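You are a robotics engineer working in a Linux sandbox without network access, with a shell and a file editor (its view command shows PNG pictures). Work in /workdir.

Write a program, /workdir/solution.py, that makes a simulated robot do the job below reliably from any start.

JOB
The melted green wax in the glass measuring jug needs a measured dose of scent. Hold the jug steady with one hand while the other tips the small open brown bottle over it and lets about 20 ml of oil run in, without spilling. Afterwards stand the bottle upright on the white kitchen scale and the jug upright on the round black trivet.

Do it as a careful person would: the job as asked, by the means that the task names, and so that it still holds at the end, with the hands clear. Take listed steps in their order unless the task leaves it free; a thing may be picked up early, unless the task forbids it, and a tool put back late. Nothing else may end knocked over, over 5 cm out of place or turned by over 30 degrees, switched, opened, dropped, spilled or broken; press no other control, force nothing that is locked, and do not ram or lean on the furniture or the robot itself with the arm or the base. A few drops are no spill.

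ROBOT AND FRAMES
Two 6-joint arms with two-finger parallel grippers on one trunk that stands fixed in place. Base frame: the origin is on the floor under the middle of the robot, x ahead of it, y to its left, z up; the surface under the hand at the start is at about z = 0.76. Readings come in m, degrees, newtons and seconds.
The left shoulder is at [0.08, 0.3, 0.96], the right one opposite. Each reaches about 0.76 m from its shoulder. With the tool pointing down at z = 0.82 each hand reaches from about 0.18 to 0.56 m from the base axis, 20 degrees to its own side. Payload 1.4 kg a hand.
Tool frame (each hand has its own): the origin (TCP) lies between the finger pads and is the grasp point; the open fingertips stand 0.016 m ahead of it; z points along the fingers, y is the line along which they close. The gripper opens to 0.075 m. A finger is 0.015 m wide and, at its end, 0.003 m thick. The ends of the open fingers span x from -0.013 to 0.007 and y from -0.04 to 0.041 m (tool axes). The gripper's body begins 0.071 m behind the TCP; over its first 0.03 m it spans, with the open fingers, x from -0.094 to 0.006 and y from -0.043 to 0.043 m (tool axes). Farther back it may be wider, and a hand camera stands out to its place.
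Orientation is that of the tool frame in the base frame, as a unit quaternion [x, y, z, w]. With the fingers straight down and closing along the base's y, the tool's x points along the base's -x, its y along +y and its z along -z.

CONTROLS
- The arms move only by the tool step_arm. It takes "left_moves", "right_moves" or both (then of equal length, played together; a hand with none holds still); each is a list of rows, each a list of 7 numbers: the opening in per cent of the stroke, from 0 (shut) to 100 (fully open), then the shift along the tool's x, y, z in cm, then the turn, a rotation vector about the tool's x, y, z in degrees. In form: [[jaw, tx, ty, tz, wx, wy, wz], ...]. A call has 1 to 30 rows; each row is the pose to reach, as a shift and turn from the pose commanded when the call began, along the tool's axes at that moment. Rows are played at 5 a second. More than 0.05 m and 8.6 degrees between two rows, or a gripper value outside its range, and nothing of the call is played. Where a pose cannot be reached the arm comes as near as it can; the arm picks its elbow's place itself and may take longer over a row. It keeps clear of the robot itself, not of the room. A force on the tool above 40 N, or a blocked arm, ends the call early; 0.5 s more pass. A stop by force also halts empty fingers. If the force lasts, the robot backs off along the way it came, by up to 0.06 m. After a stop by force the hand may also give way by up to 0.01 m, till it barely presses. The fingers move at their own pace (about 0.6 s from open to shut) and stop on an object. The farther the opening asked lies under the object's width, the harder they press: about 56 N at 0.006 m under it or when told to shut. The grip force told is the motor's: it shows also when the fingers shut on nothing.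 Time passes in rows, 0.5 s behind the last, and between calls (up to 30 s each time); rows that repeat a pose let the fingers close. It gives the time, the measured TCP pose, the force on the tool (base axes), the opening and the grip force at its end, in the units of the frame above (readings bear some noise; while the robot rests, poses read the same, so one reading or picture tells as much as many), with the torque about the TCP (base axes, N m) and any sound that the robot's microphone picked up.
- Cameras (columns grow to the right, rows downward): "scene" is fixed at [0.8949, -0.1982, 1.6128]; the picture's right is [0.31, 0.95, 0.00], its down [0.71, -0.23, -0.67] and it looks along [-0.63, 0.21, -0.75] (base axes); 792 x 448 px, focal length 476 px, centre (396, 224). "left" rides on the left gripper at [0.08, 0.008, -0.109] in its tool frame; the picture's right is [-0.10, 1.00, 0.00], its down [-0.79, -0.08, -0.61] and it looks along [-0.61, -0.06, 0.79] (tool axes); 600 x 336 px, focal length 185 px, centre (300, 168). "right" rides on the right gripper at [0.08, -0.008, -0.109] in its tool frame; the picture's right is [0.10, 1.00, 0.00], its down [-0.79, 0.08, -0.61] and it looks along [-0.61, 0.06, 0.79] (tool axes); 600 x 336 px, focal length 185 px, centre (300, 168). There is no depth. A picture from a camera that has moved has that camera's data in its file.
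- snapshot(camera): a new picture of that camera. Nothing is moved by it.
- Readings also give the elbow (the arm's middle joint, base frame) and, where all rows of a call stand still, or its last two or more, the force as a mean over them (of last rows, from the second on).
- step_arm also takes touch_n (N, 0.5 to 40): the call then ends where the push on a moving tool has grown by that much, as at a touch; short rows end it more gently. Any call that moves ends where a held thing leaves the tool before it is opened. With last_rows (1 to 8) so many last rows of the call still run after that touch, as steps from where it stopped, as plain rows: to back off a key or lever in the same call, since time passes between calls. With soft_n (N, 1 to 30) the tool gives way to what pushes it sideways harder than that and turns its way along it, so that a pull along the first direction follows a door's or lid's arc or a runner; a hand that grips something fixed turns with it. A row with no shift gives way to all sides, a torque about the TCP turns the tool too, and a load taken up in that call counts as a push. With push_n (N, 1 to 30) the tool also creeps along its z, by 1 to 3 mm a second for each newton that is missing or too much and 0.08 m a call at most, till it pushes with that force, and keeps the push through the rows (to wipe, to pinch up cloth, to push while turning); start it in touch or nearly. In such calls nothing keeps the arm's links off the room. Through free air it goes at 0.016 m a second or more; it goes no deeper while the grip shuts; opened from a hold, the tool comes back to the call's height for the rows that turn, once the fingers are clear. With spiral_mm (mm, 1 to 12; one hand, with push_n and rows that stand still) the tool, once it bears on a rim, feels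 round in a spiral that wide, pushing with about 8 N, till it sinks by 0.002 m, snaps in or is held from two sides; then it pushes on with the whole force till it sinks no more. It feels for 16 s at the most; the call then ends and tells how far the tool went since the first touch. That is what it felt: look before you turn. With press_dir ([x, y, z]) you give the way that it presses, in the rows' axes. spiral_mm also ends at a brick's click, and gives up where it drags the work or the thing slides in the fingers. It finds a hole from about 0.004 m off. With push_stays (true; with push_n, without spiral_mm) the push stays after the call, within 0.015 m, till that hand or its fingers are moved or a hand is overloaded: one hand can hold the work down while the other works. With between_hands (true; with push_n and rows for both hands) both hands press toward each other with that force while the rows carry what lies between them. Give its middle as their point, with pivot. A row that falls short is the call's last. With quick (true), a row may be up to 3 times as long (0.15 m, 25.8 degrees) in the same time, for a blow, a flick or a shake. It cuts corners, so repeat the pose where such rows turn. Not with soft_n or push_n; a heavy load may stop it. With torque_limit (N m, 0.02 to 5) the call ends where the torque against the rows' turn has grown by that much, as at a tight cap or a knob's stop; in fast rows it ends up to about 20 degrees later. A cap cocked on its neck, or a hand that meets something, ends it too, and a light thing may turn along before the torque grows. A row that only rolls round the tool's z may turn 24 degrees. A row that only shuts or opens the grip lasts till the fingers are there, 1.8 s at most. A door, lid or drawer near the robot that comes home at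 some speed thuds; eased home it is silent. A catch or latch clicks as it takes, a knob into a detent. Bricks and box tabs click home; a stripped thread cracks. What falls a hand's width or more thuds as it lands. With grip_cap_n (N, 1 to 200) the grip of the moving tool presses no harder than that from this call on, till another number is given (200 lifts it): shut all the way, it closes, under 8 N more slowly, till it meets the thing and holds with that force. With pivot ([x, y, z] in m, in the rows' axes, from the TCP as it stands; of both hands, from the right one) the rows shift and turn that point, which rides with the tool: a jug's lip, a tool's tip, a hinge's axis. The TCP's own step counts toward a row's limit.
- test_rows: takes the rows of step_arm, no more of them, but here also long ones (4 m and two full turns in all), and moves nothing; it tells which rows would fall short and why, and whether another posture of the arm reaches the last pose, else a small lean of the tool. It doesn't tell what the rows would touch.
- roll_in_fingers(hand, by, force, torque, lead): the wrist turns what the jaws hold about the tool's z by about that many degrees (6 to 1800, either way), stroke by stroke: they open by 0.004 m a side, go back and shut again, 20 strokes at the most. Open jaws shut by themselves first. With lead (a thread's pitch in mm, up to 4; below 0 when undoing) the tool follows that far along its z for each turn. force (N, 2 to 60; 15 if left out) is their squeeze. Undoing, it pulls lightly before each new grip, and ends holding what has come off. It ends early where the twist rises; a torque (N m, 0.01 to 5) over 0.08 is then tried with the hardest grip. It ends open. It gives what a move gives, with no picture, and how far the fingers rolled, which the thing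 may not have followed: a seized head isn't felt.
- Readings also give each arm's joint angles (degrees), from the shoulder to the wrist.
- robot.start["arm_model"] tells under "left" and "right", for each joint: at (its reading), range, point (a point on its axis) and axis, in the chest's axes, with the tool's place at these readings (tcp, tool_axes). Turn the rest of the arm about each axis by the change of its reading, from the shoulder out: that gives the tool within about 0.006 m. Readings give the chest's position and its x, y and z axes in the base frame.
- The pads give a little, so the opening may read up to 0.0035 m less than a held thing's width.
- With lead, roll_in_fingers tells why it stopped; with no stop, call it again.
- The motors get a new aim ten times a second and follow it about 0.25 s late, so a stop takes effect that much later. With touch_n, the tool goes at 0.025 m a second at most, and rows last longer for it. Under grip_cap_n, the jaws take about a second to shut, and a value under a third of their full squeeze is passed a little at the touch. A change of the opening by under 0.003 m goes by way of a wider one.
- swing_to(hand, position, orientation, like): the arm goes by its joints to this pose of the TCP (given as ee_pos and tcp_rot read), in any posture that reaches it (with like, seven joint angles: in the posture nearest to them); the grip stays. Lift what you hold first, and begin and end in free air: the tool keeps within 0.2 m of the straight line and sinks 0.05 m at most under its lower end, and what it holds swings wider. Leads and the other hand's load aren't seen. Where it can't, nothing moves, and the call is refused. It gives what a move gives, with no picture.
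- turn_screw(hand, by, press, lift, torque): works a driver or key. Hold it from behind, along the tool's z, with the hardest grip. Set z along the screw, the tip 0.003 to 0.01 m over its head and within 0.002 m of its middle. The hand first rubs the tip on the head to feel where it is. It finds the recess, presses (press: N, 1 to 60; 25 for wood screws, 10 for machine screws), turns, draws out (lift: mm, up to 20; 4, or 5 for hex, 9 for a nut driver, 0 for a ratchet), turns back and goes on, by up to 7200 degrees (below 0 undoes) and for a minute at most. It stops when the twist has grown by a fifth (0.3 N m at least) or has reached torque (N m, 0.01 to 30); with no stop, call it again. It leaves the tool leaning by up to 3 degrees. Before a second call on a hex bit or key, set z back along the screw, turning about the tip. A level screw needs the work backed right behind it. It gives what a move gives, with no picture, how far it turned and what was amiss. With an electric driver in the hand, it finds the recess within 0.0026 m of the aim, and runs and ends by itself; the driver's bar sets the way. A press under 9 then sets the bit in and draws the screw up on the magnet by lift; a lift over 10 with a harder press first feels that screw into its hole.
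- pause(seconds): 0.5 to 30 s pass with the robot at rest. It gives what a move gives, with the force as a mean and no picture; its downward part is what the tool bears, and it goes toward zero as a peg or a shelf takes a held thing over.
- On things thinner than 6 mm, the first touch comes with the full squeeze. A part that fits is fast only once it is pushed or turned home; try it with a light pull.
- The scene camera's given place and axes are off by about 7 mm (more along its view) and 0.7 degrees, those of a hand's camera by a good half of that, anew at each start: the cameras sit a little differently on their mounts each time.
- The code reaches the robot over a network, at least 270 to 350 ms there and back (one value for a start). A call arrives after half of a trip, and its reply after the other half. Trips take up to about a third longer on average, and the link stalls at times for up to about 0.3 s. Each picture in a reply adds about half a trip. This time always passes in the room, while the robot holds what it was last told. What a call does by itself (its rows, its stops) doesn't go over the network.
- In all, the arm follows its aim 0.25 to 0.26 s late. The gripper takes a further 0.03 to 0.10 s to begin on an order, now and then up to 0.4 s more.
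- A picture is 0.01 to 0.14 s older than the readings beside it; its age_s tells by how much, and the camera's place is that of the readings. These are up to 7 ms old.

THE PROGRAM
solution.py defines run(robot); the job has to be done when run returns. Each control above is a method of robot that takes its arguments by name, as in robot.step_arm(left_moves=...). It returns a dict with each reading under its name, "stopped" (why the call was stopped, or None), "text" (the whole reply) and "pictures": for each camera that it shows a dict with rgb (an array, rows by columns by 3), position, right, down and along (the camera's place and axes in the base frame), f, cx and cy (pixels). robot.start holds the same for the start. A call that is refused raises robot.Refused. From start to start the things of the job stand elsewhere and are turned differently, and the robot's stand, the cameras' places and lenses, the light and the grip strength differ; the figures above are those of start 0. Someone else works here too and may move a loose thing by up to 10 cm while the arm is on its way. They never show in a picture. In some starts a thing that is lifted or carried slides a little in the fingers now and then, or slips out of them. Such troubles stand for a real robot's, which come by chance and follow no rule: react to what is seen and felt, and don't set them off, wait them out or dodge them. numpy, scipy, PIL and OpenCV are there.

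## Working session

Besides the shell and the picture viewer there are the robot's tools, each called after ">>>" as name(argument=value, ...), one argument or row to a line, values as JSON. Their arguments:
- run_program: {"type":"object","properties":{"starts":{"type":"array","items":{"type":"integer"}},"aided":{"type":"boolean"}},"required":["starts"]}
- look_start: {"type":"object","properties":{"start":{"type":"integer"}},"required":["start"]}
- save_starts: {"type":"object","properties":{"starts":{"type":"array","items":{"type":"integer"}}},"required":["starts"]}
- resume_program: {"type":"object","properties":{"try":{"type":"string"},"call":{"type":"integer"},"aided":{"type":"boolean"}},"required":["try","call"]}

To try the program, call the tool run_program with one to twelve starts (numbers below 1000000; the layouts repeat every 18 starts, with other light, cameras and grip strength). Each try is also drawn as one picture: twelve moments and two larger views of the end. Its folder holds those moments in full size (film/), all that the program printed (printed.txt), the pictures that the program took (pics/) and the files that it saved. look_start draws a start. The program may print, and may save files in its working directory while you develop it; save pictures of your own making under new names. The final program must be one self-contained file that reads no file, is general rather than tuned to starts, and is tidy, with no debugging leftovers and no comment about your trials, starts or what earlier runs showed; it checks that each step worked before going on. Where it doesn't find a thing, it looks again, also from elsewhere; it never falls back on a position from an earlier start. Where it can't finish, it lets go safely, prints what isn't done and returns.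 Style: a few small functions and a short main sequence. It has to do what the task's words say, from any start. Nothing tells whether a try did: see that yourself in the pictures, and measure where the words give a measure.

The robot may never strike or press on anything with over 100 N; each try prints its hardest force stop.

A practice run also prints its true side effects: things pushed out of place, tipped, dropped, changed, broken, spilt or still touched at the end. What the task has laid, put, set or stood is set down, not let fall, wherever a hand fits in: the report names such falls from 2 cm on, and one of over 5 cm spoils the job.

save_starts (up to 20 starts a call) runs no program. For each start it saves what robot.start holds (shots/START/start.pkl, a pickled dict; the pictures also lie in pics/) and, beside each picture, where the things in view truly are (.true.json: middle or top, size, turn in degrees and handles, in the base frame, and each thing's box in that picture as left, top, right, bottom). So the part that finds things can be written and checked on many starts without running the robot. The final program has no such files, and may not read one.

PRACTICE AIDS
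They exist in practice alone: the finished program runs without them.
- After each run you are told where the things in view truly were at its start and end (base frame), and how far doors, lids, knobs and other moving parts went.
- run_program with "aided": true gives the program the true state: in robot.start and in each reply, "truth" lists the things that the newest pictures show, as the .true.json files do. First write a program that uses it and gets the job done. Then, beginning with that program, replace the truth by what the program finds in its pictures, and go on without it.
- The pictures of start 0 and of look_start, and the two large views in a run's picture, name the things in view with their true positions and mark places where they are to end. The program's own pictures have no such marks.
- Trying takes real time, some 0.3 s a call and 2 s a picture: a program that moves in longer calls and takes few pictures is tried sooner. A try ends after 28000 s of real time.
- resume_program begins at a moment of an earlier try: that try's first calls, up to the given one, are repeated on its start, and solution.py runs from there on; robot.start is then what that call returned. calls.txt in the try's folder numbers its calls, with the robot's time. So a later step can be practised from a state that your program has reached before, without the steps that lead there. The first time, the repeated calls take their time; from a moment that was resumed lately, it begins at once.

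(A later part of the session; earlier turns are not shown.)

```bash
cd /workdir; ls; wc -l src/*.py; cat src/a_head.py src/b_vis.py
```

```text
dev
pics
runs
shots
solution.py
src
start0
   89 src/a_head.py
  206 src/b_vis.py
  271 src/c_arm.py
  287 src/d_job.py
   64 src/z_dev.py
  917 total
"""Dose the melted wax with about 20 ml of scent, then put the bottle on the scale and the jug on the trivet.

The right hand holds the bottle, the left hand holds the jug by its handle. Things are found by fitting
their outlines to the hand cameras' pictures. The dose is metered by the bottle's tilt: the left camera
shows where the oil begins to run, and each degree beyond that lets a known amount out.
Lengths are in metres, angles in degrees; a place is (x, y, z, yaw) in the base frame.
"""
from collections import namedtuple
from contextlib import suppress
from itertools import islice, product

import cv2
import numpy as np
from scipy.ndimage import gaussian_filter1d, map_coordinates
from scipy.optimize import least_squares
from scipy.spatial.transform import Rotation, Slerp

TABLE = 0.76
UP = np.array([0.0, 0.0, 1.0])


class Trouble(Exception):
    """A step could not be done."""


class Lost(Trouble):
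    """A thing is not to be seen from anywhere."""


class Slipped(Trouble):
    """The thing in this arm's hand is no longer held as it was taken."""

    def __init__(self, arm):
        super().__init__(f"the {arm.load.name} slipped in the fingers")
        self.arm = arm


# ---------------------------------------------------------------- geometry

def turn(axis, degrees):
    return Rotation.from_rotvec(np.radians(degrees) * np.asarray(axis, float)).as_matrix()


def toward(azimuth):
    return turn(UP, azimuth)[:, 0]


def azimuth_of(vector):
    return np.degrees(np.arctan2(vector[..., 1], vector[..., 0]))


def wrapped(degrees):
    return (degrees + 180) % 360 - 180


def attitude(heading, pitch):
    """Tool axes with the fingers raised by pitch from straight down, toward the heading."""
    return turn(UP, heading) @ turn([0, 1, 0], 180 - pitch)


def placed(points, place):
    """Points of a thing's own frame in the base frame, for one place or for an array of places."""
    place = np.asarray(place, float)[..., None, :]
    cos, sin = np.cos(np.radians(place[..., 3])), np.sin(np.radians(place[..., 3]))
    x, y, z = points.T
    return np.stack([cos * x - sin * y, sin * x + cos * y, z + 0 * cos], -1) + place[..., :3]


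def rings(*profile):
    """Points of a turned body, from (radius, height) pairs."""
    angles = np.linspace(0, 2 * np.pi, 60, endpoint=False)
    return np.vstack([np.c_[r * np.cos(angles), r * np.sin(angles), z + 0 * angles] for r, z in profile])


def apart(place, other):
    return np.linalg.norm((place - other)[..., :2], axis=-1)


def ramp(values, low, high):
    return np.clip((values - low) / (high - low), 0, 1)


def grid(place, **spans):
    """Places round the given one; each of x, y, z and yaw may have a (half width, step)."""
    axes = [np.arange(-round(half / step), round(half / step) + 1) * step
            for half, step in (spans.get(name, (0, 1)) for name in ('x', 'y', 'z', 'yaw'))]
    return np.stack(np.meshgrid(*axes, indexing='ij'), -1).reshape(-1, 4) + place


# ---------------------------------------------------------------- the things' shapes and looks

# parts: convex point sets; likeness: how much a pixel's colour, set against the table's, is the thing's;
# least: the score that counts as a sighting; contrast: the mix of red, green and blue that is higher
# inside its outline than outside; round: alike from all sides; grip, width: where the pads hold it.
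Thing = namedtuple('Thing', 'name parts likeness least contrast round grip width', defaults=(None, None))

SURE = 0.45  # a thing counts as found when this share of its outline lies on edges
WAX_HEIGHT, WAX_RADIUS = 0.044, 0.040
RIM_HEIGHT, RIM_RADIUS = 0.098, 0.051
BOTTLE_HEIGHT, STAND_HEIGHT = 0.113, 0.018

JUG = Thing('jug', [rings((WAX_RADIUS, WAX_HEIGHT))],
            lambda light, warm, green: ramp(light, -0.4, -0.9) * (0.3 + 0.7 * ramp(green, 0.22, 0.42)),
            0.2, (-1, 0, 0), True, np.array([0.071, 0, 0.085]), 0.012)
BOTTLE = Thing('bottle', [rings((0.018, 0), (0.021, 0.004), (0.021, 0.075), (0.019, 0.082), (0.012, 0.096)),
                          rings((0.0105, 0.096), (0.0105, BOTTLE_HEIGHT))],
               lambda light, warm, green: ramp(warm, 0.1, 0.5) * ramp(green, -0.05, -0.25),
               0.2, (0, 0, -1), True, np.array([0, 0, 0.052]), 0.041)
TRIVET = Thing('trivet', [rings((0.073, STAND_HEIGHT), (0.075, 0.015), (0.075, 0.012), (0.073, 0.0095))],
               lambda light, warm, green: ramp(light + 0.8 * warm, -0.25, -0.65),
               0.4, (-1, 0, 0), True)
SCALE = Thing('scale', [np.vstack([rings((0.018, STAND_HEIGHT), (0.018, 0.009))[::3] + [x, y, 0]
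                                   for x, y in product(np.linspace(-0.092, 0.092, 7), (-0.067, 0, 0.067))])],
              lambda light, warm, green: ramp(light, -0.05, 0.25) * ramp(warm, -0.05, -0.2),
              0.35, (0, 0, 0.7), False)
JUG_FOOT = rings((0.035, 0.004), (WAX_RADIUS, WAX_HEIGHT))
SPOUT_DRIP = np.linspace([-0.046, 0, 0.059], [-0.061, 0, 0.097], 14)
HANDLE_BEND = np.array([[0.081, 0, 0.085], [0.084, 0, 0.083], [0.086, 0, 0.079]])
FINGERTIP = np.array([[-0.027, 0.0381, -0.0145], [-0.0063, 0.0381, 0.0161], [0.0065, 0.0381, 0.016],
                      [0.0073, 0.0401, 0.016], [0.0086, 0.0442, -0.0132]])
FINGER = np.vstack([FINGERTIP, [[-0.051, 0.0381, -0.05], [0.012, 0.058, -0.05], [0.012, 0.06, -0.062]]])
FINGERTIPS = Thing('fingertips', [FINGERTIP, FINGERTIP * [1, -1, 1]],
                   lambda light, warm, green: ramp(light, 0, -0.7), 0.3, (-1, 0, 0), False)


# ---------------------------------------------------------------- seeing

class View:
    """A picture with its camera; only so many of its rows are looked at."""

    def __init__(self, picture, rows=1000):
        self.rgb = picture['rgb'].astype(np.float32)
        self.at = np.array(picture['position'], float)
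        self.axes = np.array([picture['right'], picture['down'], picture['along']], float)
        self.f, self.centre = picture['f'], np.array([picture['cx'], picture['cy']]) - 0.5
        self.clear = np.ones(self.rgb.shape[:2], np.float32)
        self.clear[rows:] = 0
        table = grid([0.47, 0, TABLE, 0], x=(0.15, 0.01), y=(0.5, 0.02))[:, :3]
        table = table[(table - self.at) @ self.axes[2] > 0.03]
        shown = self.cover(table) * self.clear if len(table) else 0 * self.clear
        self.table_colour = np.median(self.rgb[(shown if shown.any() else self.clear) > 0], 0)

    def shift(self, error, about):
        """Move the camera by error: a shift, and a rotation vector about the given point."""
        rotation = Rotation.from_rotvec(error[3:]).as_matrix()
        self.at, self.axes = about + error[:3] + rotation @ (self.at - about), self.axes @ rotation.T

    def project(self, points):
        local = (points - self.at) @ self.axes.T
        return local[..., :2] / np.maximum(local[..., 2:], 1e-3) * self.f + self.centre

    @staticmethod
    def sample(image, pixels):
        return map_coordinates(image, [pixels[..., 1], pixels[..., 0]], order=1)

    def cover(self, points):
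        """The pixels that a convex body covers, as ones among zeros."""
        hull = cv2.convexHull(np.int32(np.clip(self.project(points), -5000, 5000)))
        return cv2.fillConvexPoly(np.zeros_like(self.clear), hull, 1)

    def hide(self, points):
        """Mark what lies behind a convex body as unseen."""
        self.clear *= 1 - cv2.dilate(self.cover(points), np.ones((5, 5)))

    def likeness(self, thing):
        red, green, blue = np.moveaxis(np.log((cv2.GaussianBlur(self.rgb, (0, 0), 0.8) + 8) / (self.table_colour + 8)), 2, 0)
        return thing.likeness((red + green + blue) / 3, red - blue, green - red).astype(np.float32)

    def outline(self, thing, place, spacing=2.0):
        """Points on the thing's silhouette (in its own frame) and their outward normals in the picture."""
        loops = []
        for part in thing.parts:
            part = part[(placed(part, place) - self.at) @ self.axes[2] > 0.02]
            if len(part) > 3:
                pixels = np.float32(self.project(placed(part, place)))
                corners = cv2.convexHull(pixels, clockwise=False, returnPoints=False)[:, 0]
                loops.append((part[np.r_[corners, corners[0]]], pixels[corners]))
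        points, normals = [np.zeros((0, 3))], [np.zeros((0, 2))]
        for loop, hull in loops:
            run = np.r_[0, np.cumsum(np.linalg.norm(np.roll(hull, -1, 0) - hull, axis=1))]
            marks = np.linspace(0, run[-1], int(np.clip(run[-1] / spacing, 24, 240)), endpoint=False)
            on = np.stack([np.interp(marks, run, coordinate) for coordinate in loop.T], 1)
            pixels = self.project(placed(on, place))
            along = np.roll(pixels, -1, 0) - np.roll(pixels, 1, 0)
            outer = [all(cv2.pointPolygonTest(other, tuple(pixel), True) < -1 for _, other in loops if other is not hull)
                     for pixel in pixels]
            points.append(on[outer])
            normals.append((along[:, ::-1] * [1, -1] / (np.linalg.norm(along, axis=1, keepdims=True) + 1e-9))[outer])
        return np.vstack(points), np.vstack(normals)

    def edges(self, thing, place, reach):
        """Outline points, the pixels of the strongest edge within reach of each, normals and weights."""
        points, normals = self.outline(thing, place)
        pixels = self.project(placed(points, place))
        width = int(max(2, reach))
        offsets = np.arange(-2 * reach - width, 2 * reach + width + 1) / 2
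        lines = pixels[:, None] + offsets[:, None] * normals[:, None]
        signal = self.rgb @ np.float32(thing.contrast) / self.table_colour.mean()
        profiles = np.mean([self.sample(signal, lines + k * normals[:, None, ::-1] * [1, -1]) for k in (-1, 0, 1)], 0)
        kernel = np.r_[np.ones(width), 0, -np.ones(width)] / width
        steps = np.lib.stride_tricks.sliding_window_view(profiles, len(kernel), axis=1) @ kernel
        offsets = offsets[width:-width]
        best = 1 + np.argmax((steps * np.exp(-0.3 * (offsets / reach) ** 2))[:, 1:-1], 1)
        before, peak, after = (steps[np.arange(len(best)), best + k] for k in (-1, 0, 1))
        offset = offsets[best] + np.clip(0.25 * (before - after) / np.minimum(before - 2 * peak + after, -1e-6), -0.5, 0.5)
        seen = self.sample(self.clear, lines).min(1, initial=1) > 0.99
        if thing is JUG:
            rays = self.at - placed(points, place)
            through = placed(points, place) + rays * (RIM_HEIGHT - WAX_HEIGHT) / rays[:, 2:]
            seen &= apart(through, place[:3]) < RIM_RADIUS - 0.006
        return points[seen], (pixels + offset[:, None] * normals)[seen], normals[seen], ramp(peak, 0.02, 0.15)[seen]

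    def scores(self, thing, places):
        """For each place, how much more the inside of the outline looks like the thing than the outside."""
        middle = np.mean(places, 0)
        points, normals = self.outline(thing, middle, 6.0)
        if len(points) == 0:
            return np.zeros(len(places))
        size = np.ptp(np.vstack(thing.parts)[:, 0])
        across = (normals @ self.axes[:2]) @ turn(UP, middle[3]) * np.clip(0.08 * size, 0.002, 0.01)
        places = np.array(places)
        if thing.round:
            places[:, 3] = middle[3] + azimuth_of(places[:, :3] - self.at) - azimuth_of(middle[:3] - self.at)
        inside, outside = (self.project(placed(points + side * across, places)) for side in (-1, 1))
        likeness, seen = self.likeness(thing), self.sample(self.clear, inside) * self.sample(self.clear, outside)
        gain = (self.sample(likeness, inside) - self.sample(likeness, outside)) * seen
        return gain.sum(1) / np.maximum(seen.sum(1), 0.6 * len(points))

    def peaks(self, thing, places):
        """The best few places at which the thing seems to be, well apart from each other."""
        scores = self.scores(thing, places)
        for _ in range(3):
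            if scores.max() > thing.least:
                best = places[scores.argmax()]
                scores[apart(places, best) < 0.03] = 0
                yield best

    def handle_scores(self, jug):
        """For each whole degree, the signs that the jug's handle points that way.

        The signs are the handle's dark bend and, opposite, the green run of wax under the spout.
        """
        self.hide(placed(JUG_FOOT, jug))
        places = np.c_[np.tile(jug[:3], (360, 1)), np.arange(360)]
        red, green, blue = np.moveaxis(np.log(cv2.GaussianBlur(self.rgb, (0, 0), 0.6) + 15), 2, 0)

        def stands_out(image, points, shifts, fully):
            pixels = np.array([self.project(placed(points + shift, places)) for shift in [0, *shifts, *-shifts]])
            middle, *around = self.sample(image, pixels)
            return np.mean(ramp(middle - np.max(around, 0), 0, fully) * self.sample(self.clear, pixels).min(0), 1)

        return (stands_out(2 * green - red - blue, SPOUT_DRIP, np.array([[0, 0.007, 0]]), 0.2)
                + 0.4 * stands_out(-red, HANDLE_BEND, np.array([[0.016, 0, 0], [0, 0.014, 0]]), 0.6))

    def specks(self, earlier):
        """The number of the wax's pixels that differ from an earlier view; both are in the jug's own frame."""
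        now, before = (view.rgb.mean(2) / view.table_colour.mean() for view in (self, earlier))
        near = np.ones((5, 5))
        change = np.maximum(now - cv2.dilate(before, near), cv2.erode(before, near) - now)
        wax = self.cover(rings((WAX_RADIUS - 0.005, WAX_HEIGHT))) * self.cover(rings((RIM_RADIUS - 0.009, RIM_HEIGHT)))
        return np.sum(change * wax > 0.1)


def fit(view, guesses, spread, reaches, camera_cov=1e-10 * np.eye(6), about=np.zeros(3)):
    """Fit things' places and the camera's error to the edges in a view, and move the view's camera by that.

    Returns the places, the share of each outline that met an edge, the error and its covariance.
    """
    things, start = [thing for thing, _ in guesses], np.array([place for _, place in guesses], float)
    whiten, camera = np.linalg.inv(np.linalg.cholesky(camera_cov)), (view.at, view.axes)
    unknown = np.zeros(6 + start.size)

    def apply(unknown):
        view.at, view.axes = camera
        view.shift(unknown[:6], about)
        return start + unknown[6:].reshape(start.shape) * spread

    def misses(unknown):
        return [((view.project(placed(points, place)) - pixels) * normals).sum(1)
                for (points, pixels, normals, _), place in zip(found, apply(unknown))]

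    def residuals(unknown):
        miss = np.concatenate(misses(unknown)) / (0.25 * reach)
        weights = np.concatenate([edges[3] for edges in found])
        return np.r_[0.6 * weights * np.sign(miss) * np.sqrt(np.log1p(miss ** 2)), whiten @ unknown[:6], unknown[6:]]

    for reach in reaches:
        found = [view.edges(thing, place, reach) for thing, place in zip(things, apply(unknown))]
        solution = least_squares(residuals, unknown, x_scale='jac', max_nfev=12)
        unknown = solution.x
    shares = [np.sum((np.abs(miss) < 1) & (weights > 0.5)) / max(len(miss), 40)
              for miss, (*_, weights) in zip(misses(unknown), found)]
    return apply(unknown), shares, unknown[:6], np.linalg.inv(solution.jac.T @ solution.jac)[:6, :6]
```

```bash
cd /workdir; cat src/c_arm.py
```

```text
# ---------------------------------------------------------------- moving

CAMERA = np.array([0.08, 0, -0.109])  # in the tool frame
HOVER, STRIDE = 0.015, 0.03           # loads travel this low and in steps this short, so that a slip does no harm

Grasp = namedtuple('Grasp', 'offset axes width')  # the held thing's foot and axes in the tool frame, the grip's width


def bottle_slid(view, guess, grasp):
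    """The grasp that a view in the bottle's frame shows: it may have slid along and turned between the pads."""
    offset, inner, width = grasp
    guess, freedom = guess * [0, 0, 1, 0], np.diag([0.002, 0.002, 0.008, 0.02, 0.2, 0.001]) ** 2
    amber = BOTTLE._replace(contrast=(1, -0.7, -0.7))
    _, (share,), error, _ = fit(view, [(amber, guess)], np.zeros(4), (7, 5, 3, 2, 2), freedom, -offset @ inner)
    slide, angle = (guess[:3] - error[:3]) * [1, 0, 1], -np.degrees(error[4])
    if share < SURE or (abs(slide[2]) < 0.003 and abs(angle) < 4):
        return grasp
    turned = inner @ turn([0, 1, 0], angle)
    return Grasp(turned @ (offset @ inner + slide), turned, width)


def jug_swung(view, guess, grasp):
    """The grasp that a view in the jug's frame shows: it may have swung down between the pads."""
    offset, inner, width = grasp
    (slide,), (share,), _, _ = fit(view, [(JUG, guess)], [0.006, 0.003, 0.006, 0], (7, 5, 3, 2, 2))
    foot, seen, angles = offset @ inner, view.project(slide[:3] + WAX_HEIGHT * UP), np.arange(-45, 5, 0.5)
    swung = view.project(np.array([turn([0, 1, 0], angle) @ (foot + WAX_HEIGHT * UP) - foot for angle in angles]))
    angle = angles[np.linalg.norm(swung - seen, axis=1).argmin()]
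    if share < SURE or abs(angle) < 3.5:
        return grasp
    turned = inner @ turn([0, 1, 0], angle)
    return Grasp(turned @ foot, turned, width)


class Arm:
    """One arm with its camera. Its poses are true ones: the readings corrected by what the pictures showed.

    The correction has twelve numbers with a covariance: an offset for each joint, and a further shift and
    turn of the hand. Each picture of things that stand level on the table improves them.
    """

    def __init__(self, robot, side, load, stand):
        self.robot, self.side, self.load, self.stand, self.reading = robot, side, load, stand, robot.start
        self.jaw, self.mount, self.grasp, self.seen = 100, np.zeros(3), None, {}
        self.scene_offset, self.poured = None, 0
        model, joints = robot.start['arm_model'][side], [0, 1, 3, 4, 5, 6]
        chest = np.array(robot.start['chest position'])
        self.home, self.limits, self.axes = (np.array(model[key], float)[joints] for key in ('at', 'range', 'axis'))
        self.pivots = np.array(model['point'])[joints] + chest
        self.tool = np.array(model['tcp']) + chest, Rotation.from_matrix(np.transpose(model['tool_axes'])).as_matrix()
        self.error = np.zeros(12)
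        self.cov = np.diag(np.r_[np.radians([1, 1, 1.2, 4, 2, 2.5]), [0.004] * 3, np.radians([0.5] * 3)] ** 2)

    def forward(self, angles):
        """The tool's position and axes at these joint angles, and the Jacobian."""
        rotation, shift, lines = np.eye(3), np.zeros(3), []
        for axis, pivot, angle in zip(self.axes, self.pivots, angles - self.home):
            lines.append((rotation @ axis, rotation @ pivot + shift))
            step = turn(axis, angle)
            rotation, shift = rotation @ step, shift + rotation @ (pivot - step @ pivot)
        position, (axes, pivots) = rotation @ self.tool[0] + shift, np.swapaxes(lines, 0, 1)
        return position, rotation @ self.tool[1], np.vstack([np.cross(axes, position - pivots).T, axes.T])

    def solve(self, position, axes):
        """Joint angles for a pose and their least distance from a limit (negative: out of reach)."""
        angles, weight = self.home.copy(), np.repeat([1, 0.2], 3)
        for _ in range(50):
            at, facing, jacobian = self.forward(angles)
            miss = weight * np.r_[position - at, Rotation.from_matrix(axes @ facing.T).as_rotvec()]
            if np.linalg.norm(miss) < 5e-4:
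                angles = wrapped(angles - self.limits.mean(1)) + self.limits.mean(1)
                return angles, np.min([angles - self.limits[:, 0], self.limits[:, 1] - angles])
            jacobian *= weight[:, None]
            step = np.degrees(jacobian.T @ np.linalg.solve(jacobian @ jacobian.T + 1e-4 * np.eye(6), miss))
            angles += step * min(1, 20 / np.abs(step).max())
            angles[2] = np.clip(angles[2], *self.limits[2])
        return angles, -np.inf

    def margin(self, *poses):
        return min(self.solve(*pose)[1] for pose in poses)

    def bearing(self, place):
        """The direction from the shoulder to a place."""
        return azimuth_of(place[:3] - self.pivots[0])

    def effect(self, angles=None):
        """The matrix that turns the twelve error numbers into the hand's shift and turn."""
        angles = np.delete(self.reading[self.side + '_joint angles'], 2) if angles is None else angles
        jacobian = self.forward(angles)[2]
        jacobian[:3] -= self.forward(self.home)[2][:3]
        return np.hstack([jacobian, np.eye(6)])

    def read_pose(self):
        return np.array(self.reading[self.side + '_ee_pos']), Rotation.from_quat(self.reading[self.side + '_tcp_rot']).as_matrix()

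    def pose(self):
        (position, axes), error = self.read_pose(), self.effect() @ self.error
        return position + error[:3], Rotation.from_rotvec(error[3:]).as_matrix() @ axes

    @property
    def width(self):
        return self.reading[self.side + '_grip_width']

    def play(self, rows, **options):
        self.reading = self.robot.step_arm(**{self.side + '_moves': [[self.jaw, *map(float, row)] for row in rows]}, **options)
        if self.grasp and self.width < self.grasp.width - 0.005:
            raise Slipped(self)
        if self.reading['stopped']:
            raise Trouble(f"the {self.side} arm was stopped: {self.reading['stopped']}")

    def follow(self, poses, speed=0.15):
        """Go smoothly through the poses, at about that many metres a second."""
        path = [self.read_pose()]
        for position, axes in poses:
            error = self.effect(self.solve(position, axes)[0]) @ self.error
            path.append((position - error[:3], Rotation.from_rotvec(-error[3:]).as_matrix() @ axes))
        positions, turns = np.array([pose[0] for pose in path]), Rotation.from_matrix([pose[1] for pose in path])
        lengths = np.maximum(np.linalg.norm(np.diff(positions, axis=0), axis=1), 0.25 * (turns[1:] * turns[:-1].inv()).magnitude())
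        run = np.r_[0, np.cumsum(lengths + 1e-6)]
        count = int(np.ceil(run[-1] / speed * 5 * np.pi / 2)) + 1
        marks = np.minimum(run[-1] * (1 - np.cos(np.linspace(0, np.pi, count + 1))) / 2, run[-1])
        positions, turns = np.stack([np.interp(marks, run, x) for x in positions.T], 1), Slerp(run, turns)(marks)
        for first in range(0, count, 30):
            rest, back = slice(first + 1, first + 31), turns[first].inv()
            self.play(np.c_[100 * back.apply(positions[rest] - positions[first]), (back * turns[rest]).as_rotvec(degrees=True)])
        self.cov[6:, 6:] += np.diag(np.repeat([0.005, 0.012], 3) ** 2) * run[-1]

    def move(self, position, axes, within=0.006, speed=0.15):
        """Go to a pose, and make up for what the soft joints leave undone."""
        for _ in range(5):
            self.follow([(position, axes)], speed)
            at, facing = self.pose()
            if max(np.linalg.norm(at - position), 0.12 * Rotation.from_matrix(axes @ facing.T).magnitude()) < within:
                break

    def rise(self, height):
        """Go straight up to that height of the tool, if it is lower."""
        position, axes = self.pose()
        if position[2] < height:
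            self.move(np.r_[position[:2], height], axes, within=0.012)

    def grip(self, jaw):
        self.jaw, self.grasp = jaw, None
        self.play(np.zeros((4, 6)), grip_cap_n=70)

    def view(self):
        """A new picture, with its camera where it is thought to be and the gripper masked."""
        view = View(self.robot.snapshot(camera=self.side)['pictures'][self.side], rows=222)
        position, axes = self.read_pose()
        view.at += axes @ self.mount
        for side in (1, -1):
            view.hide((FINGER + [0, (self.width - 0.075) / 2, 0]) * [1, side, 1] @ axes.T + position)
        view.shift(self.effect() @ self.error, position)
        return view

    def find_mount(self):
        """Find where the camera really sits on the hand from the open fingertips, against two backgrounds."""
        view, (position, axes) = View(self.robot.snapshot(camera=self.side)['pictures'][self.side]), self.read_pose()
        view.rgb = np.maximum(view.rgb, self.robot.start['pictures'][self.side]['rgb'])
        view.at, view.axes = (view.at - position) @ axes, view.axes @ axes
        shifts = grid(np.zeros(4), x=(0.008, 0.001), y=(0.008, 0.001), z=(0.016, 0.004))
        shifts[:, :3] = shifts[:, :3] @ view.axes
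        guess = shifts[view.scores(FINGERTIPS, shifts).argmax()]
        (shift,), (share,), _, _ = fit(view, [(FINGERTIPS, guess)], [0.005, 0.005, 0.005, 0], (4, 3, 2, 2))
        if share > SURE:
            self.mount = -shift[:3]

    def surface(self, places, margin=0.0):
        """The height of what lies under the places or within the margin of them: table, trivet or scale."""
        trivet, scale = (self.seen.get(name, np.full(4, 9.0)) for name in ('trivet', 'scale'))
        over_scale = np.abs((places - scale)[..., :3] @ turn(UP, scale[3])[:, :2]) < np.add((0.11, 0.085), margin)
        return TABLE + STAND_HEIGHT * (over_scale.all(-1) | (apart(places, trivet) < 0.075 + margin))

    def locate(self, view, guesses, span_x, span_y=None):
        """Find things near their guessed places, and learn the arm's error from them."""
        effect, (position, axes), camera = self.effect(), self.pose(), (view.at, view.axes)
        before, step = effect @ self.cov @ effect.T, 0.004 if span_x < 0.1 else 0.006
        if self.grasp:
            body = JUG_FOOT if self.load is JUG else BOTTLE.parts[0]
            view.hide((body @ self.grasp.axes.T + self.grasp.offset) @ axes.T + position)

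        def fitted(sightings):
            view.at, view.axes = camera
            return fit(view, sightings, [0.05, 0.05, 0, 8], (7, 5, 3, 2, 2), before, position)

        found = []
        for thing, guess in guesses:
            view.at, view.axes = camera
            places = grid(guess, x=(span_x, step), y=(span_y or span_x, step))
            if thing.width:
                places[:, 2] = np.maximum(guess[2], self.surface(places))
            peaks = list(view.peaks(thing, places))
            found += islice(((thing, peak) for peak in peaks if fitted([(thing, peak)])[1][0] > SURE), 1)
        while found:
            places, shares, error, after = fitted(found)
            if min(shares) > SURE:
                gain = self.cov @ effect.T @ np.linalg.inv(before)
                self.error, self.cov = self.error + gain @ error, self.cov - gain @ (before - after) @ gain.T
                found = {thing.name: place for (thing, _), place in zip(found, places)}
                self.seen |= found
                return found
            found.pop(np.argmin(shares))
        return {}

    def watch_stand(self):
        """Keep up with the scale or trivet, should it be moved, by what the scene camera shows of it."""
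        view, known = View(self.robot.snapshot(camera='scene')['pictures']['scene']), self.seen[self.stand.name]
        expected = known - (0 if self.scene_offset is None else self.scene_offset)

        def sighting(guess):
            (place,), (share,), _, _ = fit(view, [(self.stand, guess)], [0.015, 0.015, 0, 8], (5, 3, 2, 2))
            return share - 0.15 * (apart(place, expected) > 0.025), place

        share, place = sighting(expected)
        if share < 0.7:
            others = map(sighting, view.peaks(self.stand, grid(expected, x=(0.13, 0.006), y=(0.13, 0.006))))
            share, place = max([(share, place), *others], key=lambda found: found[0])
        if share > SURE:
            if self.scene_offset is None:
                self.scene_offset = (known - place) * (apart(known, place) < 0.045)
            if apart(place + self.scene_offset, known) > 0.025:
                self.seen[self.stand.name] = place + self.scene_offset

    def take(self, place):
        """Shut the fingers on the load that stands at that place; the pads centre it and set it square."""
        self.grip(0)
        if abs(self.width - self.load.width) > 0.005:
            raise Trouble(f"the fingers missed the {self.load.name}")
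        position, axes = self.pose()
        up, side = UP @ axes * [1, 0, 1], np.sign(toward(place[3] + 90) @ axes) * [0, 1, 0]
        up /= np.linalg.norm(up)
        self.grasp = Grasp((place[:3] - position) @ axes * [1, 0, 1], np.c_[np.cross(side, up), side, up], self.width)

    def check_grip(self):
        """See how far the load has slid, and allow for it. Returns the view in the load's own frame."""
        self.play(np.zeros((1, 6)))
        view, (position, axes), (offset, inner, _) = self.view(), self.pose(), self.grasp
        view.at, view.axes = ((view.at - position) @ axes - offset) @ inner, view.axes @ axes @ inner
        places = grid([0, 0, -0.02, 0], x=(0.024, 0.004), z=(0.04, 0.002))
        guess = places[view.scores(self.load, places).argmax()]
        offset, inner, _ = self.grasp = (jug_swung if self.load is JUG else bottle_slid)(view, guess, self.grasp)
        if np.linalg.norm(offset @ inner + self.load.grip) > 0.014 or not 40 < np.degrees(np.arccos(-inner[2, 2])) < 62:
            raise Slipped(self)
        return view

    def place_of_held(self):
        position, axes = self.pose()
        return np.r_[position + axes @ self.grasp.offset, azimuth_of(axes @ self.grasp.axes[:, 0])]

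    def tilt_of_held(self):
        return np.degrees(np.arccos(min(1, UP @ self.pose()[1] @ self.grasp.axes[:, 2])))

    def pose_to_hold(self, place, tilt=np.eye(3)):
        """The tool's pose that puts the load at a place, tilted about its foot."""
        axes = tilt @ turn(UP, place[3]) @ self.grasp.axes.T
        return place[:3] - axes @ self.grasp.offset, axes

    def carry_toward(self, goal):
        """Carry the load one stride toward the goal, just clear of what lies under it. True once it is there."""
        here = self.place_of_held()
        way = np.r_[(goal - here)[:2], 0, wrapped(goal[3] - here[3])]
        step = here + way / max(1, apart(goal, here) / STRIDE, abs(way[3]) / 15)
        height = self.surface(np.array([here, step]), 0.05).max() + HOVER
        if here[2] < height - 0.005:
            step = here.copy()
        elif apart(goal, here) < 0.008 and abs(way[3]) < 5 and here[2] < height + 0.006 and self.tilt_of_held() < 3:
            return True
        step[2] = max(height, here[2] - STRIDE)
        self.follow([self.pose_to_hold(step)], 0.05)
        return False
```

```bash
cd /workdir; cat src/d_job.py; cat src/z_dev.py
```

```text
# ---------------------------------------------------------------- finding and taking

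VIEWPOINTS = {'left': [(0.40, 0.22, -15, 5), (0.34, 0.12, 0, 0), (0.34, 0.33, -25, 5), (0.47, 0.2, -10, 15)],
              'right': [(0.40, -0.16, 20, 15), (0.40, -0.05, 10, 10), (0.34, -0.26, 30, 10), (0.33, -0.1, 10, 5)]}
BOTTLE_PITCH = 55
HOLD_PITCH, HOLD_TURN = -46, 116  # the jug is carried from the side, its handle turned this far left of the arm


def survey(arm):
    """Look over the table from above, from one viewpoint after another, till load and stand are found."""
    for x, y, heading, pitch in 2 * VIEWPOINTS[arm.side]:
        arm.rise(TABLE + 0.19)
        arm.move(np.array([x, y, TABLE + 0.24]), attitude(heading, pitch), within=0.03)
        if not arm.mount.any():
            arm.find_mount()
        guesses = [(thing, np.array([0.44, y, TABLE, 0])) for thing in (arm.load, TRIVET, SCALE)]
        found = arm.locate(arm.view(), guesses, 0.19, 0.36)
        if arm.load.name in found and arm.stand.name in arm.seen and arm.mount.any():
            return found[arm.load.name]
    raise Lost(f"cannot see the {(arm.load if arm.stand.name in arm.seen else arm.stand).name}")


def see_again(arm, view, place, span):
    found = arm.locate(view, [(arm.load, place)], span)
    if not found:
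        raise Trouble(f"the {arm.load.name} is not where it should be")
    return np.r_[found[arm.load.name][:3], place[3]]


def take_bottle(arm):
    """Grip the bottle round its body."""
    bottle = survey(arm)
    bottle[3] = arm.bearing(bottle)
    axes = attitude(bottle[3], BOTTLE_PITCH)
    arm.move(bottle[:3] + BOTTLE.grip - 0.13 * axes[:, 2] + 0.06 * UP, axes, within=0.015)
    for gap in (0.13, 0.08, 0.04, 0):
        arm.move(bottle[:3] + BOTTLE.grip - gap * axes[:, 2], axes, within=0.004 + gap / 12, speed=0.08)
        bottle = see_again(arm, arm.view(), bottle, 0.012 + gap / 6)
    arm.take(bottle)


def clear_best(scores):
    """The direction with the best score, if it stands well above all others."""
    best = np.argmax(gaussian_filter1d(scores, 2, mode='wrap'))
    return best if scores[best] > scores[np.abs(wrapped(np.arange(360) - best)) > 20].max() + 0.25 else None


def find_jug(arm):
    """The jug's place with its handle's direction, from as many close views as it takes."""
    jug, scores = survey(arm), np.zeros(360)
    for count, (swing, distance) in enumerate([(-30, 0.24), (35, 0.24), (0, 0.21), (-60, 0.26), (70, 0.26)]):
        attitudes = [attitude(arm.bearing(jug) + swing, pitch) for pitch in range(-16, 41, 8)]
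        poses = [(jug[:3] + WAX_HEIGHT * UP - axes @ (distance * turn([0, 1, 0], -22)[:, 2] + CAMERA), axes) for axes in attitudes]
        arm.move(*max(poses, key=lambda pose: min(8, arm.margin(pose))), within=0.03)
        view = arm.view()
        found = arm.locate(view, [(JUG, jug)], 0.12)
        if found:
            scores *= apart(found['jug'], jug) < 0.03
            jug = found['jug']
            scores += view.handle_scores(jug)
            if count and clear_best(scores) is not None:
                return np.r_[jug[:3], clear_best(scores)]
    raise Trouble("cannot see the jug's handle")


def handle_pose(jug, pitch, reverse=False, above=0.0):
    """The pose that pinches the handle's top bar; reversed, the hand faces the other way."""
    return placed(JUG.grip[None], jug)[0] + above * UP, attitude(jug[3] + 180 * reverse, pitch)


def take_handle(arm, jug, pitch, reverse=False):
    position, axes = arm.pose()
    over = handle_pose(jug, 10 if reverse else pitch, reverse, 0.07)
    headings = [wrapped(azimuth_of(facing[:, 1]) - 90 - arm.bearing(jug)) for facing in (axes, over[1])]
    arm.follow([((position + over[0]) / 2 + 0.01 * UP, attitude(arm.bearing(jug) + np.mean(headings), max(pitch, 10))), over])
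    arm.move(*over, within=0.01, speed=0.08)
    view = arm.view()
    jug = see_again(arm, view, jug, 0.03)
    handle = clear_best(view.handle_scores(jug))
    if handle is not None:
        if abs(wrapped(handle - jug[3])) > 20:
            raise Trouble("the jug's handle is not where it should be")
        jug[3] += wrapped(handle - jug[3])
    for above in (0.04, 0):
        arm.move(*handle_pose(jug, pitch, reverse, above), within=0.003 + above / 10, speed=0.08)
        jug[:3] = arm.locate(arm.view(), [(JUG, jug)], 0.012).get('jug', jug)[:3]
    arm.take(jug)
    return jug


def turning_path(arm, jug, reverse):
    """Places through which the jug turns, beside the trivet, till its handle points to the left."""
    goal = np.array([np.clip(jug[0], 0.38, 0.47), max(jug[1], arm.seen['trivet'][1] + 0.15), TABLE, 0])
    goal[3] = arm.bearing(goal) + HOLD_TURN - 5
    most = 60 if reverse else 300
    way = np.r_[(goal - jug)[:3], most - (jug[3] - goal[3] + most) % 360]
    return [jug + way * np.r_[[min(1, 3 * share)] * 3, share] for share in np.linspace(0, 1, 13)]


def turn_jug(arm, jug):
    """Turn the jug round by its handle, gripped from above in whichever way the arm can follow."""
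    def room(style):
        poses = [handle_pose(place, *style) for place in turning_path(arm, jug, style[1])[::3]]
        return min(6, arm.margin(handle_pose(jug, *style, 0.07), *poses))

    pitch, reverse = max([(10, False), (20, False), (27, True), (27, False), (35, True)], key=room)
    path = turning_path(arm, take_handle(arm, jug, pitch, reverse), reverse)
    arm.follow([arm.pose_to_hold(place + [0, 0, 0.018, 0]) for place in path], 0.1)
    set_down(arm, TABLE)
    return path[-1]


def take_jug(arm):
    """Grip the jug's handle from the side, after turning the jug where that needs it."""
    jug = find_jug(arm)
    if arm.margin(handle_pose(jug, HOLD_PITCH), handle_pose(jug, HOLD_PITCH, above=0.07)) < 5:
        jug = turn_jug(arm, jug)
    take_handle(arm, jug, HOLD_PITCH)


# ---------------------------------------------------------------- carrying and putting down

def spot_on_stand(arm, farthest=0.7):
    """The place for the arm's load on the scale's pan or on the trivet, but no farther ahead than given."""
    place = arm.seen[arm.stand.name]
    middle = place[:3] + STAND_HEIGHT * UP + (0.012 * toward(place[3]) if arm.stand is SCALE else 0)
    middle[0] = min(middle[0], farthest)
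    return np.r_[middle, arm.bearing(middle) + (HOLD_TURN if arm.load is JUG else 0)]


def hold_over_stand(arm, farthest=0.7):
    """Take the load, if need be, and carry it till it hangs just over its stand."""
    if not arm.grasp:
        (take_jug if arm.load is JUG else take_bottle)(arm)
    for _ in range(35):
        arm.watch_stand()
        if arm.carry_toward(spot_on_stand(arm, farthest)):
            return
        arm.check_grip()
    raise Trouble(f"the {arm.load.name} cannot be brought over the {arm.stand.name}")


def set_down(arm, height):
    """Lower the load onto a surface, till its lowest edge is there or it stops sinking, and let go."""
    gaps = []
    while True:
        gaps.append(arm.place_of_held()[2] - height)
        if gaps[-1] < 0.0015 * arm.tilt_of_held() or (len(gaps) > 6 and gaps[-7] - gaps[-1] < 0.001):
            return let_go(arm)
        arm.play([np.r_[-0.4 * UP @ arm.pose()[1], 0, 0, 0]] * 2)


def let_go(arm):
    """Open the fingers and draw the hand away, back from the bottle or up from the jug."""
    arm.grip(100)
    position, axes = arm.pose()
    if arm.load is BOTTLE and position[2] < TABLE + 0.15:
        arm.move(position - 0.09 * axes[:, 2], axes, within=0.02, speed=0.08)
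    arm.rise(TABLE + 0.17)


def put_on_stand(arm):
    """Stand the load on the scale or the trivet, and see that it stands there."""
    hold_over_stand(arm)
    if arm.load is JUG and arm.locate(arm.view(), [(TRIVET, arm.seen['trivet'])], 0.04):
        hold_over_stand(arm)
    place = spot_on_stand(arm)
    set_down(arm, place[2])
    for back, height in ((0.11, 0.17), (0.06, 0.2), (0.14, 0.22)):
        arm.rise(TABLE + 0.2)
        arm.move(place[:3] - back * toward(arm.bearing(place)) + height * UP, attitude(arm.bearing(place), 8), within=0.03)
        found = arm.locate(arm.view(), [(arm.load, place), (arm.stand, arm.seen[arm.stand.name])], 0.06)
        if arm.load.name in found and apart(found[arm.load.name], spot_on_stand(arm)) < 0.035:
            return
    raise Trouble(f"the {arm.load.name} is not seen standing on the {arm.stand.name}")


def put_down(arm):
    """Stand what the hand still holds on the first flat spot on the way to its stand, and let go."""
    if arm.grasp and arm.load is BOTTLE and 0.01 < arm.width < BOTTLE.width - 0.005:
        arm.grasp = Grasp(-0.1 * arm.grasp.axes[:, 2], arm.grasp.axes, arm.width)  # held by its neck
    if not arm.grasp or arm.width < arm.grasp.width - 0.005:
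        return let_go(arm)
    for _ in range(20):
        here = arm.place_of_held()
        if here[2] < arm.surface(here, -0.035) + 0.025 and arm.surface(here, -0.035) == arm.surface(here, 0.04):
            break
        arm.carry_toward(spot_on_stand(arm))
    set_down(arm, arm.surface(here))


# ---------------------------------------------------------------- pouring

DOSE, PER_DEGREE = 20, 3.55  # in ml; once the oil runs, each further degree of tilt lets that much out
DRY_TILT, LAST_TILT = 72, 95
POUR_REACH = 0.47            # the farthest ahead that the bottle can be tipped over the jug


def pour_pose(arm, jug, tilt):
    """The tool's pose with the bottle tipped that far and its lip over the jug, clear of the other hand."""
    height, back = (np.interp(tilt, [0, 30, 50, 60, 70, 78, 85], values) for values in (
        [0.14, 0.115, 0.08, 0.067, 0.056, 0.048, 0.04], [0.09, 0.05, 0.025, 0.012, 0.01, 0.01, 0.01]))
    tipped, way = turn(toward(jug[3] + 147), tilt), toward(jug[3] + 57)
    lip = jug[:3] + (RIM_HEIGHT + height) * UP - back * way
    return arm.pose_to_hold(np.r_[lip - tipped @ (BOTTLE_HEIGHT * UP + 0.009 * way), jug[3] + 12], tipped)


def tip(arm, jug, goal):
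    """Tip the bottle over the jug, forward or back, to that tilt."""
    tilts = np.linspace(arm.tilt_of_held(), goal, 8)[1:]
    arm.follow([pour_pose(arm, jug, tilt) for tilt in tilts], 0.08)


def let_run(left, right, jug):
    """Tip the bottle on in small steps till the dose is out. Only steps in which oil is seen to fall count."""
    earlier = left.check_grip()
    for _ in range(80):
        tilt, missing = right.tilt_of_held(), (DOSE - right.poured) / PER_DEGREE
        if missing < 0.25:
            return right.play(np.zeros((25, 6)))
        if tilt > LAST_TILT:
            break
        right.follow([pour_pose(right, jug, tilt + np.clip(missing / 2, 0.3, 1 if right.poured else 0.5))], 0.05)
        view = left.check_grip()
        if view.specks(earlier) >= (1 if right.poured else 30):
            right.poured += max(right.tilt_of_held() - tilt, 0.01) * PER_DEGREE * (1 if right.poured else 0.5)
        earlier = view
    raise Trouble(f"only about {right.poured:.0f} ml are seen to run into the jug")


def dose(left, right):
    """Hold the jug in the air over the trivet and let the dose of oil run in."""
    hold_over_stand(right)
    hold_over_stand(left, POUR_REACH)
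    jug = left.place_of_held()
    right.check_grip()
    right.rise(right.pose()[0][2] + 0.04)
    right.move(*pour_pose(right, jug, 0), within=0.01, speed=0.1)
    try:
        for tilt in (0, 45, DRY_TILT - 3):
            tip(right, jug, tilt)
            right.check_grip()
            jug[:3] = right.locate(right.view(), [(JUG, jug), (TRIVET, left.seen['trivet'])], 0.03).get('jug', jug)[:3]
        right.move(*pour_pose(right, jug, DRY_TILT), within=0.004, speed=0.05)
        right.check_grip()
        let_run(left, right, jug)
    finally:
        tip(right, jug, 0)


# ---------------------------------------------------------------- the job

def make_room(left, right, trouble):
    """After a trouble: the bottle leaves the jug's side, a load that slipped is put down, empty hands draw away."""
    slipped = trouble.arm if isinstance(trouble, Slipped) else None
    if right.grasp and right is not slipped:
        hold_over_stand(right)
    for arm in (right, left):
        if arm is slipped or not arm.grasp:
            put_down(arm)


def run(robot):
    left, right = Arm(robot, 'left', JUG, TRIVET), Arm(robot, 'right', BOTTLE, SCALE)
    steps = {"dose the wax": lambda: dose(left, right),
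             "stand the bottle on the scale": lambda: put_on_stand(right),
             "stand the jug on the trivet": lambda: put_on_stand(left)}
    trouble = None
    for _ in range(10):
        try:
            if trouble:
                make_room(left, right, trouble)
            for name in list(steps):
                steps[name]()
                del steps[name]
            return
        except (Trouble, robot.Refused) as error:
            trouble = error
            print(f"Trouble: {trouble}")
            if isinstance(trouble, Lost):
                break
    for arm in (right, left):
        with suppress(Trouble, robot.Refused):
            put_down(arm)
    print("Not done: " + "; ".join(steps))




# ---- DEV ONLY
import pickle, traceback, sys
LOG = []
TRUTH = {}
class Spy:
    def __init__(self, robot):
        self.robot, self.start, self.Refused = robot, robot.start, robot.Refused
        self.last = robot.start; self.take(robot.start); LOG.append(('start', None, robot.start))
    def take(self, reply):
        for t in reply.get('truth') or []:
            if 'centre' not in t: continue
            c = np.array(t['centre'], float); y = t.get('yaw', 0); n = t['name']
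            if n == 'glass measuring jug': TRUTH['jug'] = np.r_[c + 0.02 * toward(y) - 0.049 * UP, wrapped(y + 180), t.get('tilt', 0)]
            if n == 'trivet': TRUTH['trivet'] = np.r_[c - 0.009 * UP, 0, 0]
            if n == 'kitchen scale': TRUTH['scale'] = np.r_[c - 0.009 * UP, wrapped(y + 90), 0]
            if n == 'fragrance oil bottle': TRUTH['bottle'] = np.r_[c - 0.0565 * UP, 0, t.get('tilt', 0)]
    def step_arm(self, **k):
        self.last = self.robot.step_arm(**k); LOG.append(('step', k, {a: b for a, b in self.last.items() if a != 'truth'})); return self.last
    def snapshot(self, **k):
        r = self.robot.snapshot(**k); self.take(r); LOG.append(('snap', k, {**self.last, **r, 'truth0': {a: b.copy() for a, b in TRUTH.items()}})); return r
TEXT = []
def note(tag, arm, found, extra=''):
    LOG.append(('note', tag, dict(side=arm.side, error=arm.error.copy(), cov=arm.cov.copy(), mount=arm.mount, found={k: v.copy() for k, v in found.items()}, grasp=arm.grasp and tuple(arm.grasp), held=arm.grasp and arm.load.name, truth=dict(TRUTH))))
    with np.printoptions(precision=0, suppress=True, linewidth=200):
        TEXT.append(' '.join(['%5.1f #%d %s %-12s' % (arm.robot.last['time_s'], sum(l[0] == 'snap' for l in LOG) - 1, arm.side[0], tag), 'w%.1f' % (1000 * arm.width), extra,
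              *['| %s z%.0f' % (n, 1000 * (p[2] - TABLE)) + (' off %s t%.0f' % ((p[:3] - TRUTH[n][:3]) * 1000, TRUTH[n][4]) + (' az%+.0f' % wrapped(p[3] - TRUTH[n][3]) if n == 'jug' else '') if n in TRUTH else '') for n, p in found.items()]]))
def _wrap(owner, name, after):
    f = getattr(owner, name) if owner else globals()[name]
    def g(*a, **k):
        who = sys._getframe(1).f_code.co_name
        if who == 'see_again': who = sys._getframe(2).f_code.co_name
        try: r = f(*a, **k)
        except Exception as e:
            if owner: TEXT.append('   !! %s in %s/%s' % (e, who, name))
            raise
        after(who, r, *a); return r
    setattr(owner, name, g) if owner else globals().__setitem__(name, g)
_wrap(Arm, 'locate', lambda who, r, arm, *a: note(who, arm, r))
_wrap(Arm, 'take', lambda who, r, arm, place: note('take', arm, {arm.load.name: arm.place_of_held()}, 'F%.0f tcp %s' % (arm.reading[arm.side + '_grasp_force'], np.round(-1000 * arm.grasp.offset @ arm.grasp.axes))))
ARMS = {}
_wrap(Arm, '__init__', lambda who, r, arm, robot, side, *a: ARMS.__setitem__(side, arm))
_wrap(Arm, 'check_grip', lambda who, r, arm: note('grip/' + who[:6], arm, {arm.load.name: arm.place_of_held()}, 'tilt %.1f pitch %.0f grip %.0f' % (arm.tilt_of_held(), np.degrees(np.arccos(-arm.grasp.axes[2, 2])), -1000 * (arm.grasp.offset @ arm.grasp.axes)[2]) + (' btilt %.2f (%s) ml %.1f' % (ARMS['right'].tilt_of_held(), TRUTH.get('bottle', [0] * 5)[4], ARMS['right'].poured) if ARMS['right'].grasp and ARMS['right'].tilt_of_held() > 60 else '')))
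_watch = Arm.watch_stand
def watch(arm):
    before, first = arm.seen[arm.stand.name].copy(), arm.scene_offset is None
    _watch(arm)
    if (first and arm.scene_offset is not None) or apart(before, arm.seen[arm.stand.name]) > 0:
        note('WATCH', arm, {arm.stand.name: arm.seen[arm.stand.name]}, 'offset %s moved %.0f' % (np.round(arm.scene_offset[:2] * 1000), 1000 * apart(before, arm.seen[arm.stand.name])))
Arm.watch_stand = watch
_wrap(None, 'find_jug', lambda who, r, arm: note('HANDLE', arm, {'jug': r}))
_let_go = let_go
def let_go(arm):
    if arm.grasp:
        if TRUTH: arm.robot.snapshot(camera=arm.side)
        note('release', arm, {arm.load.name: arm.place_of_held()}, 'Fz %.1f' % arm.reading[arm.side + '_force'][2])
    _let_go(arm)
_run = run
def run(robot):
    try:
        _run(Spy(robot))
    finally:
        pickle.dump(LOG, open('log.pkl', 'wb')); open('notes.txt', 'w').write('\n'.join(TEXT) + '\n')
```

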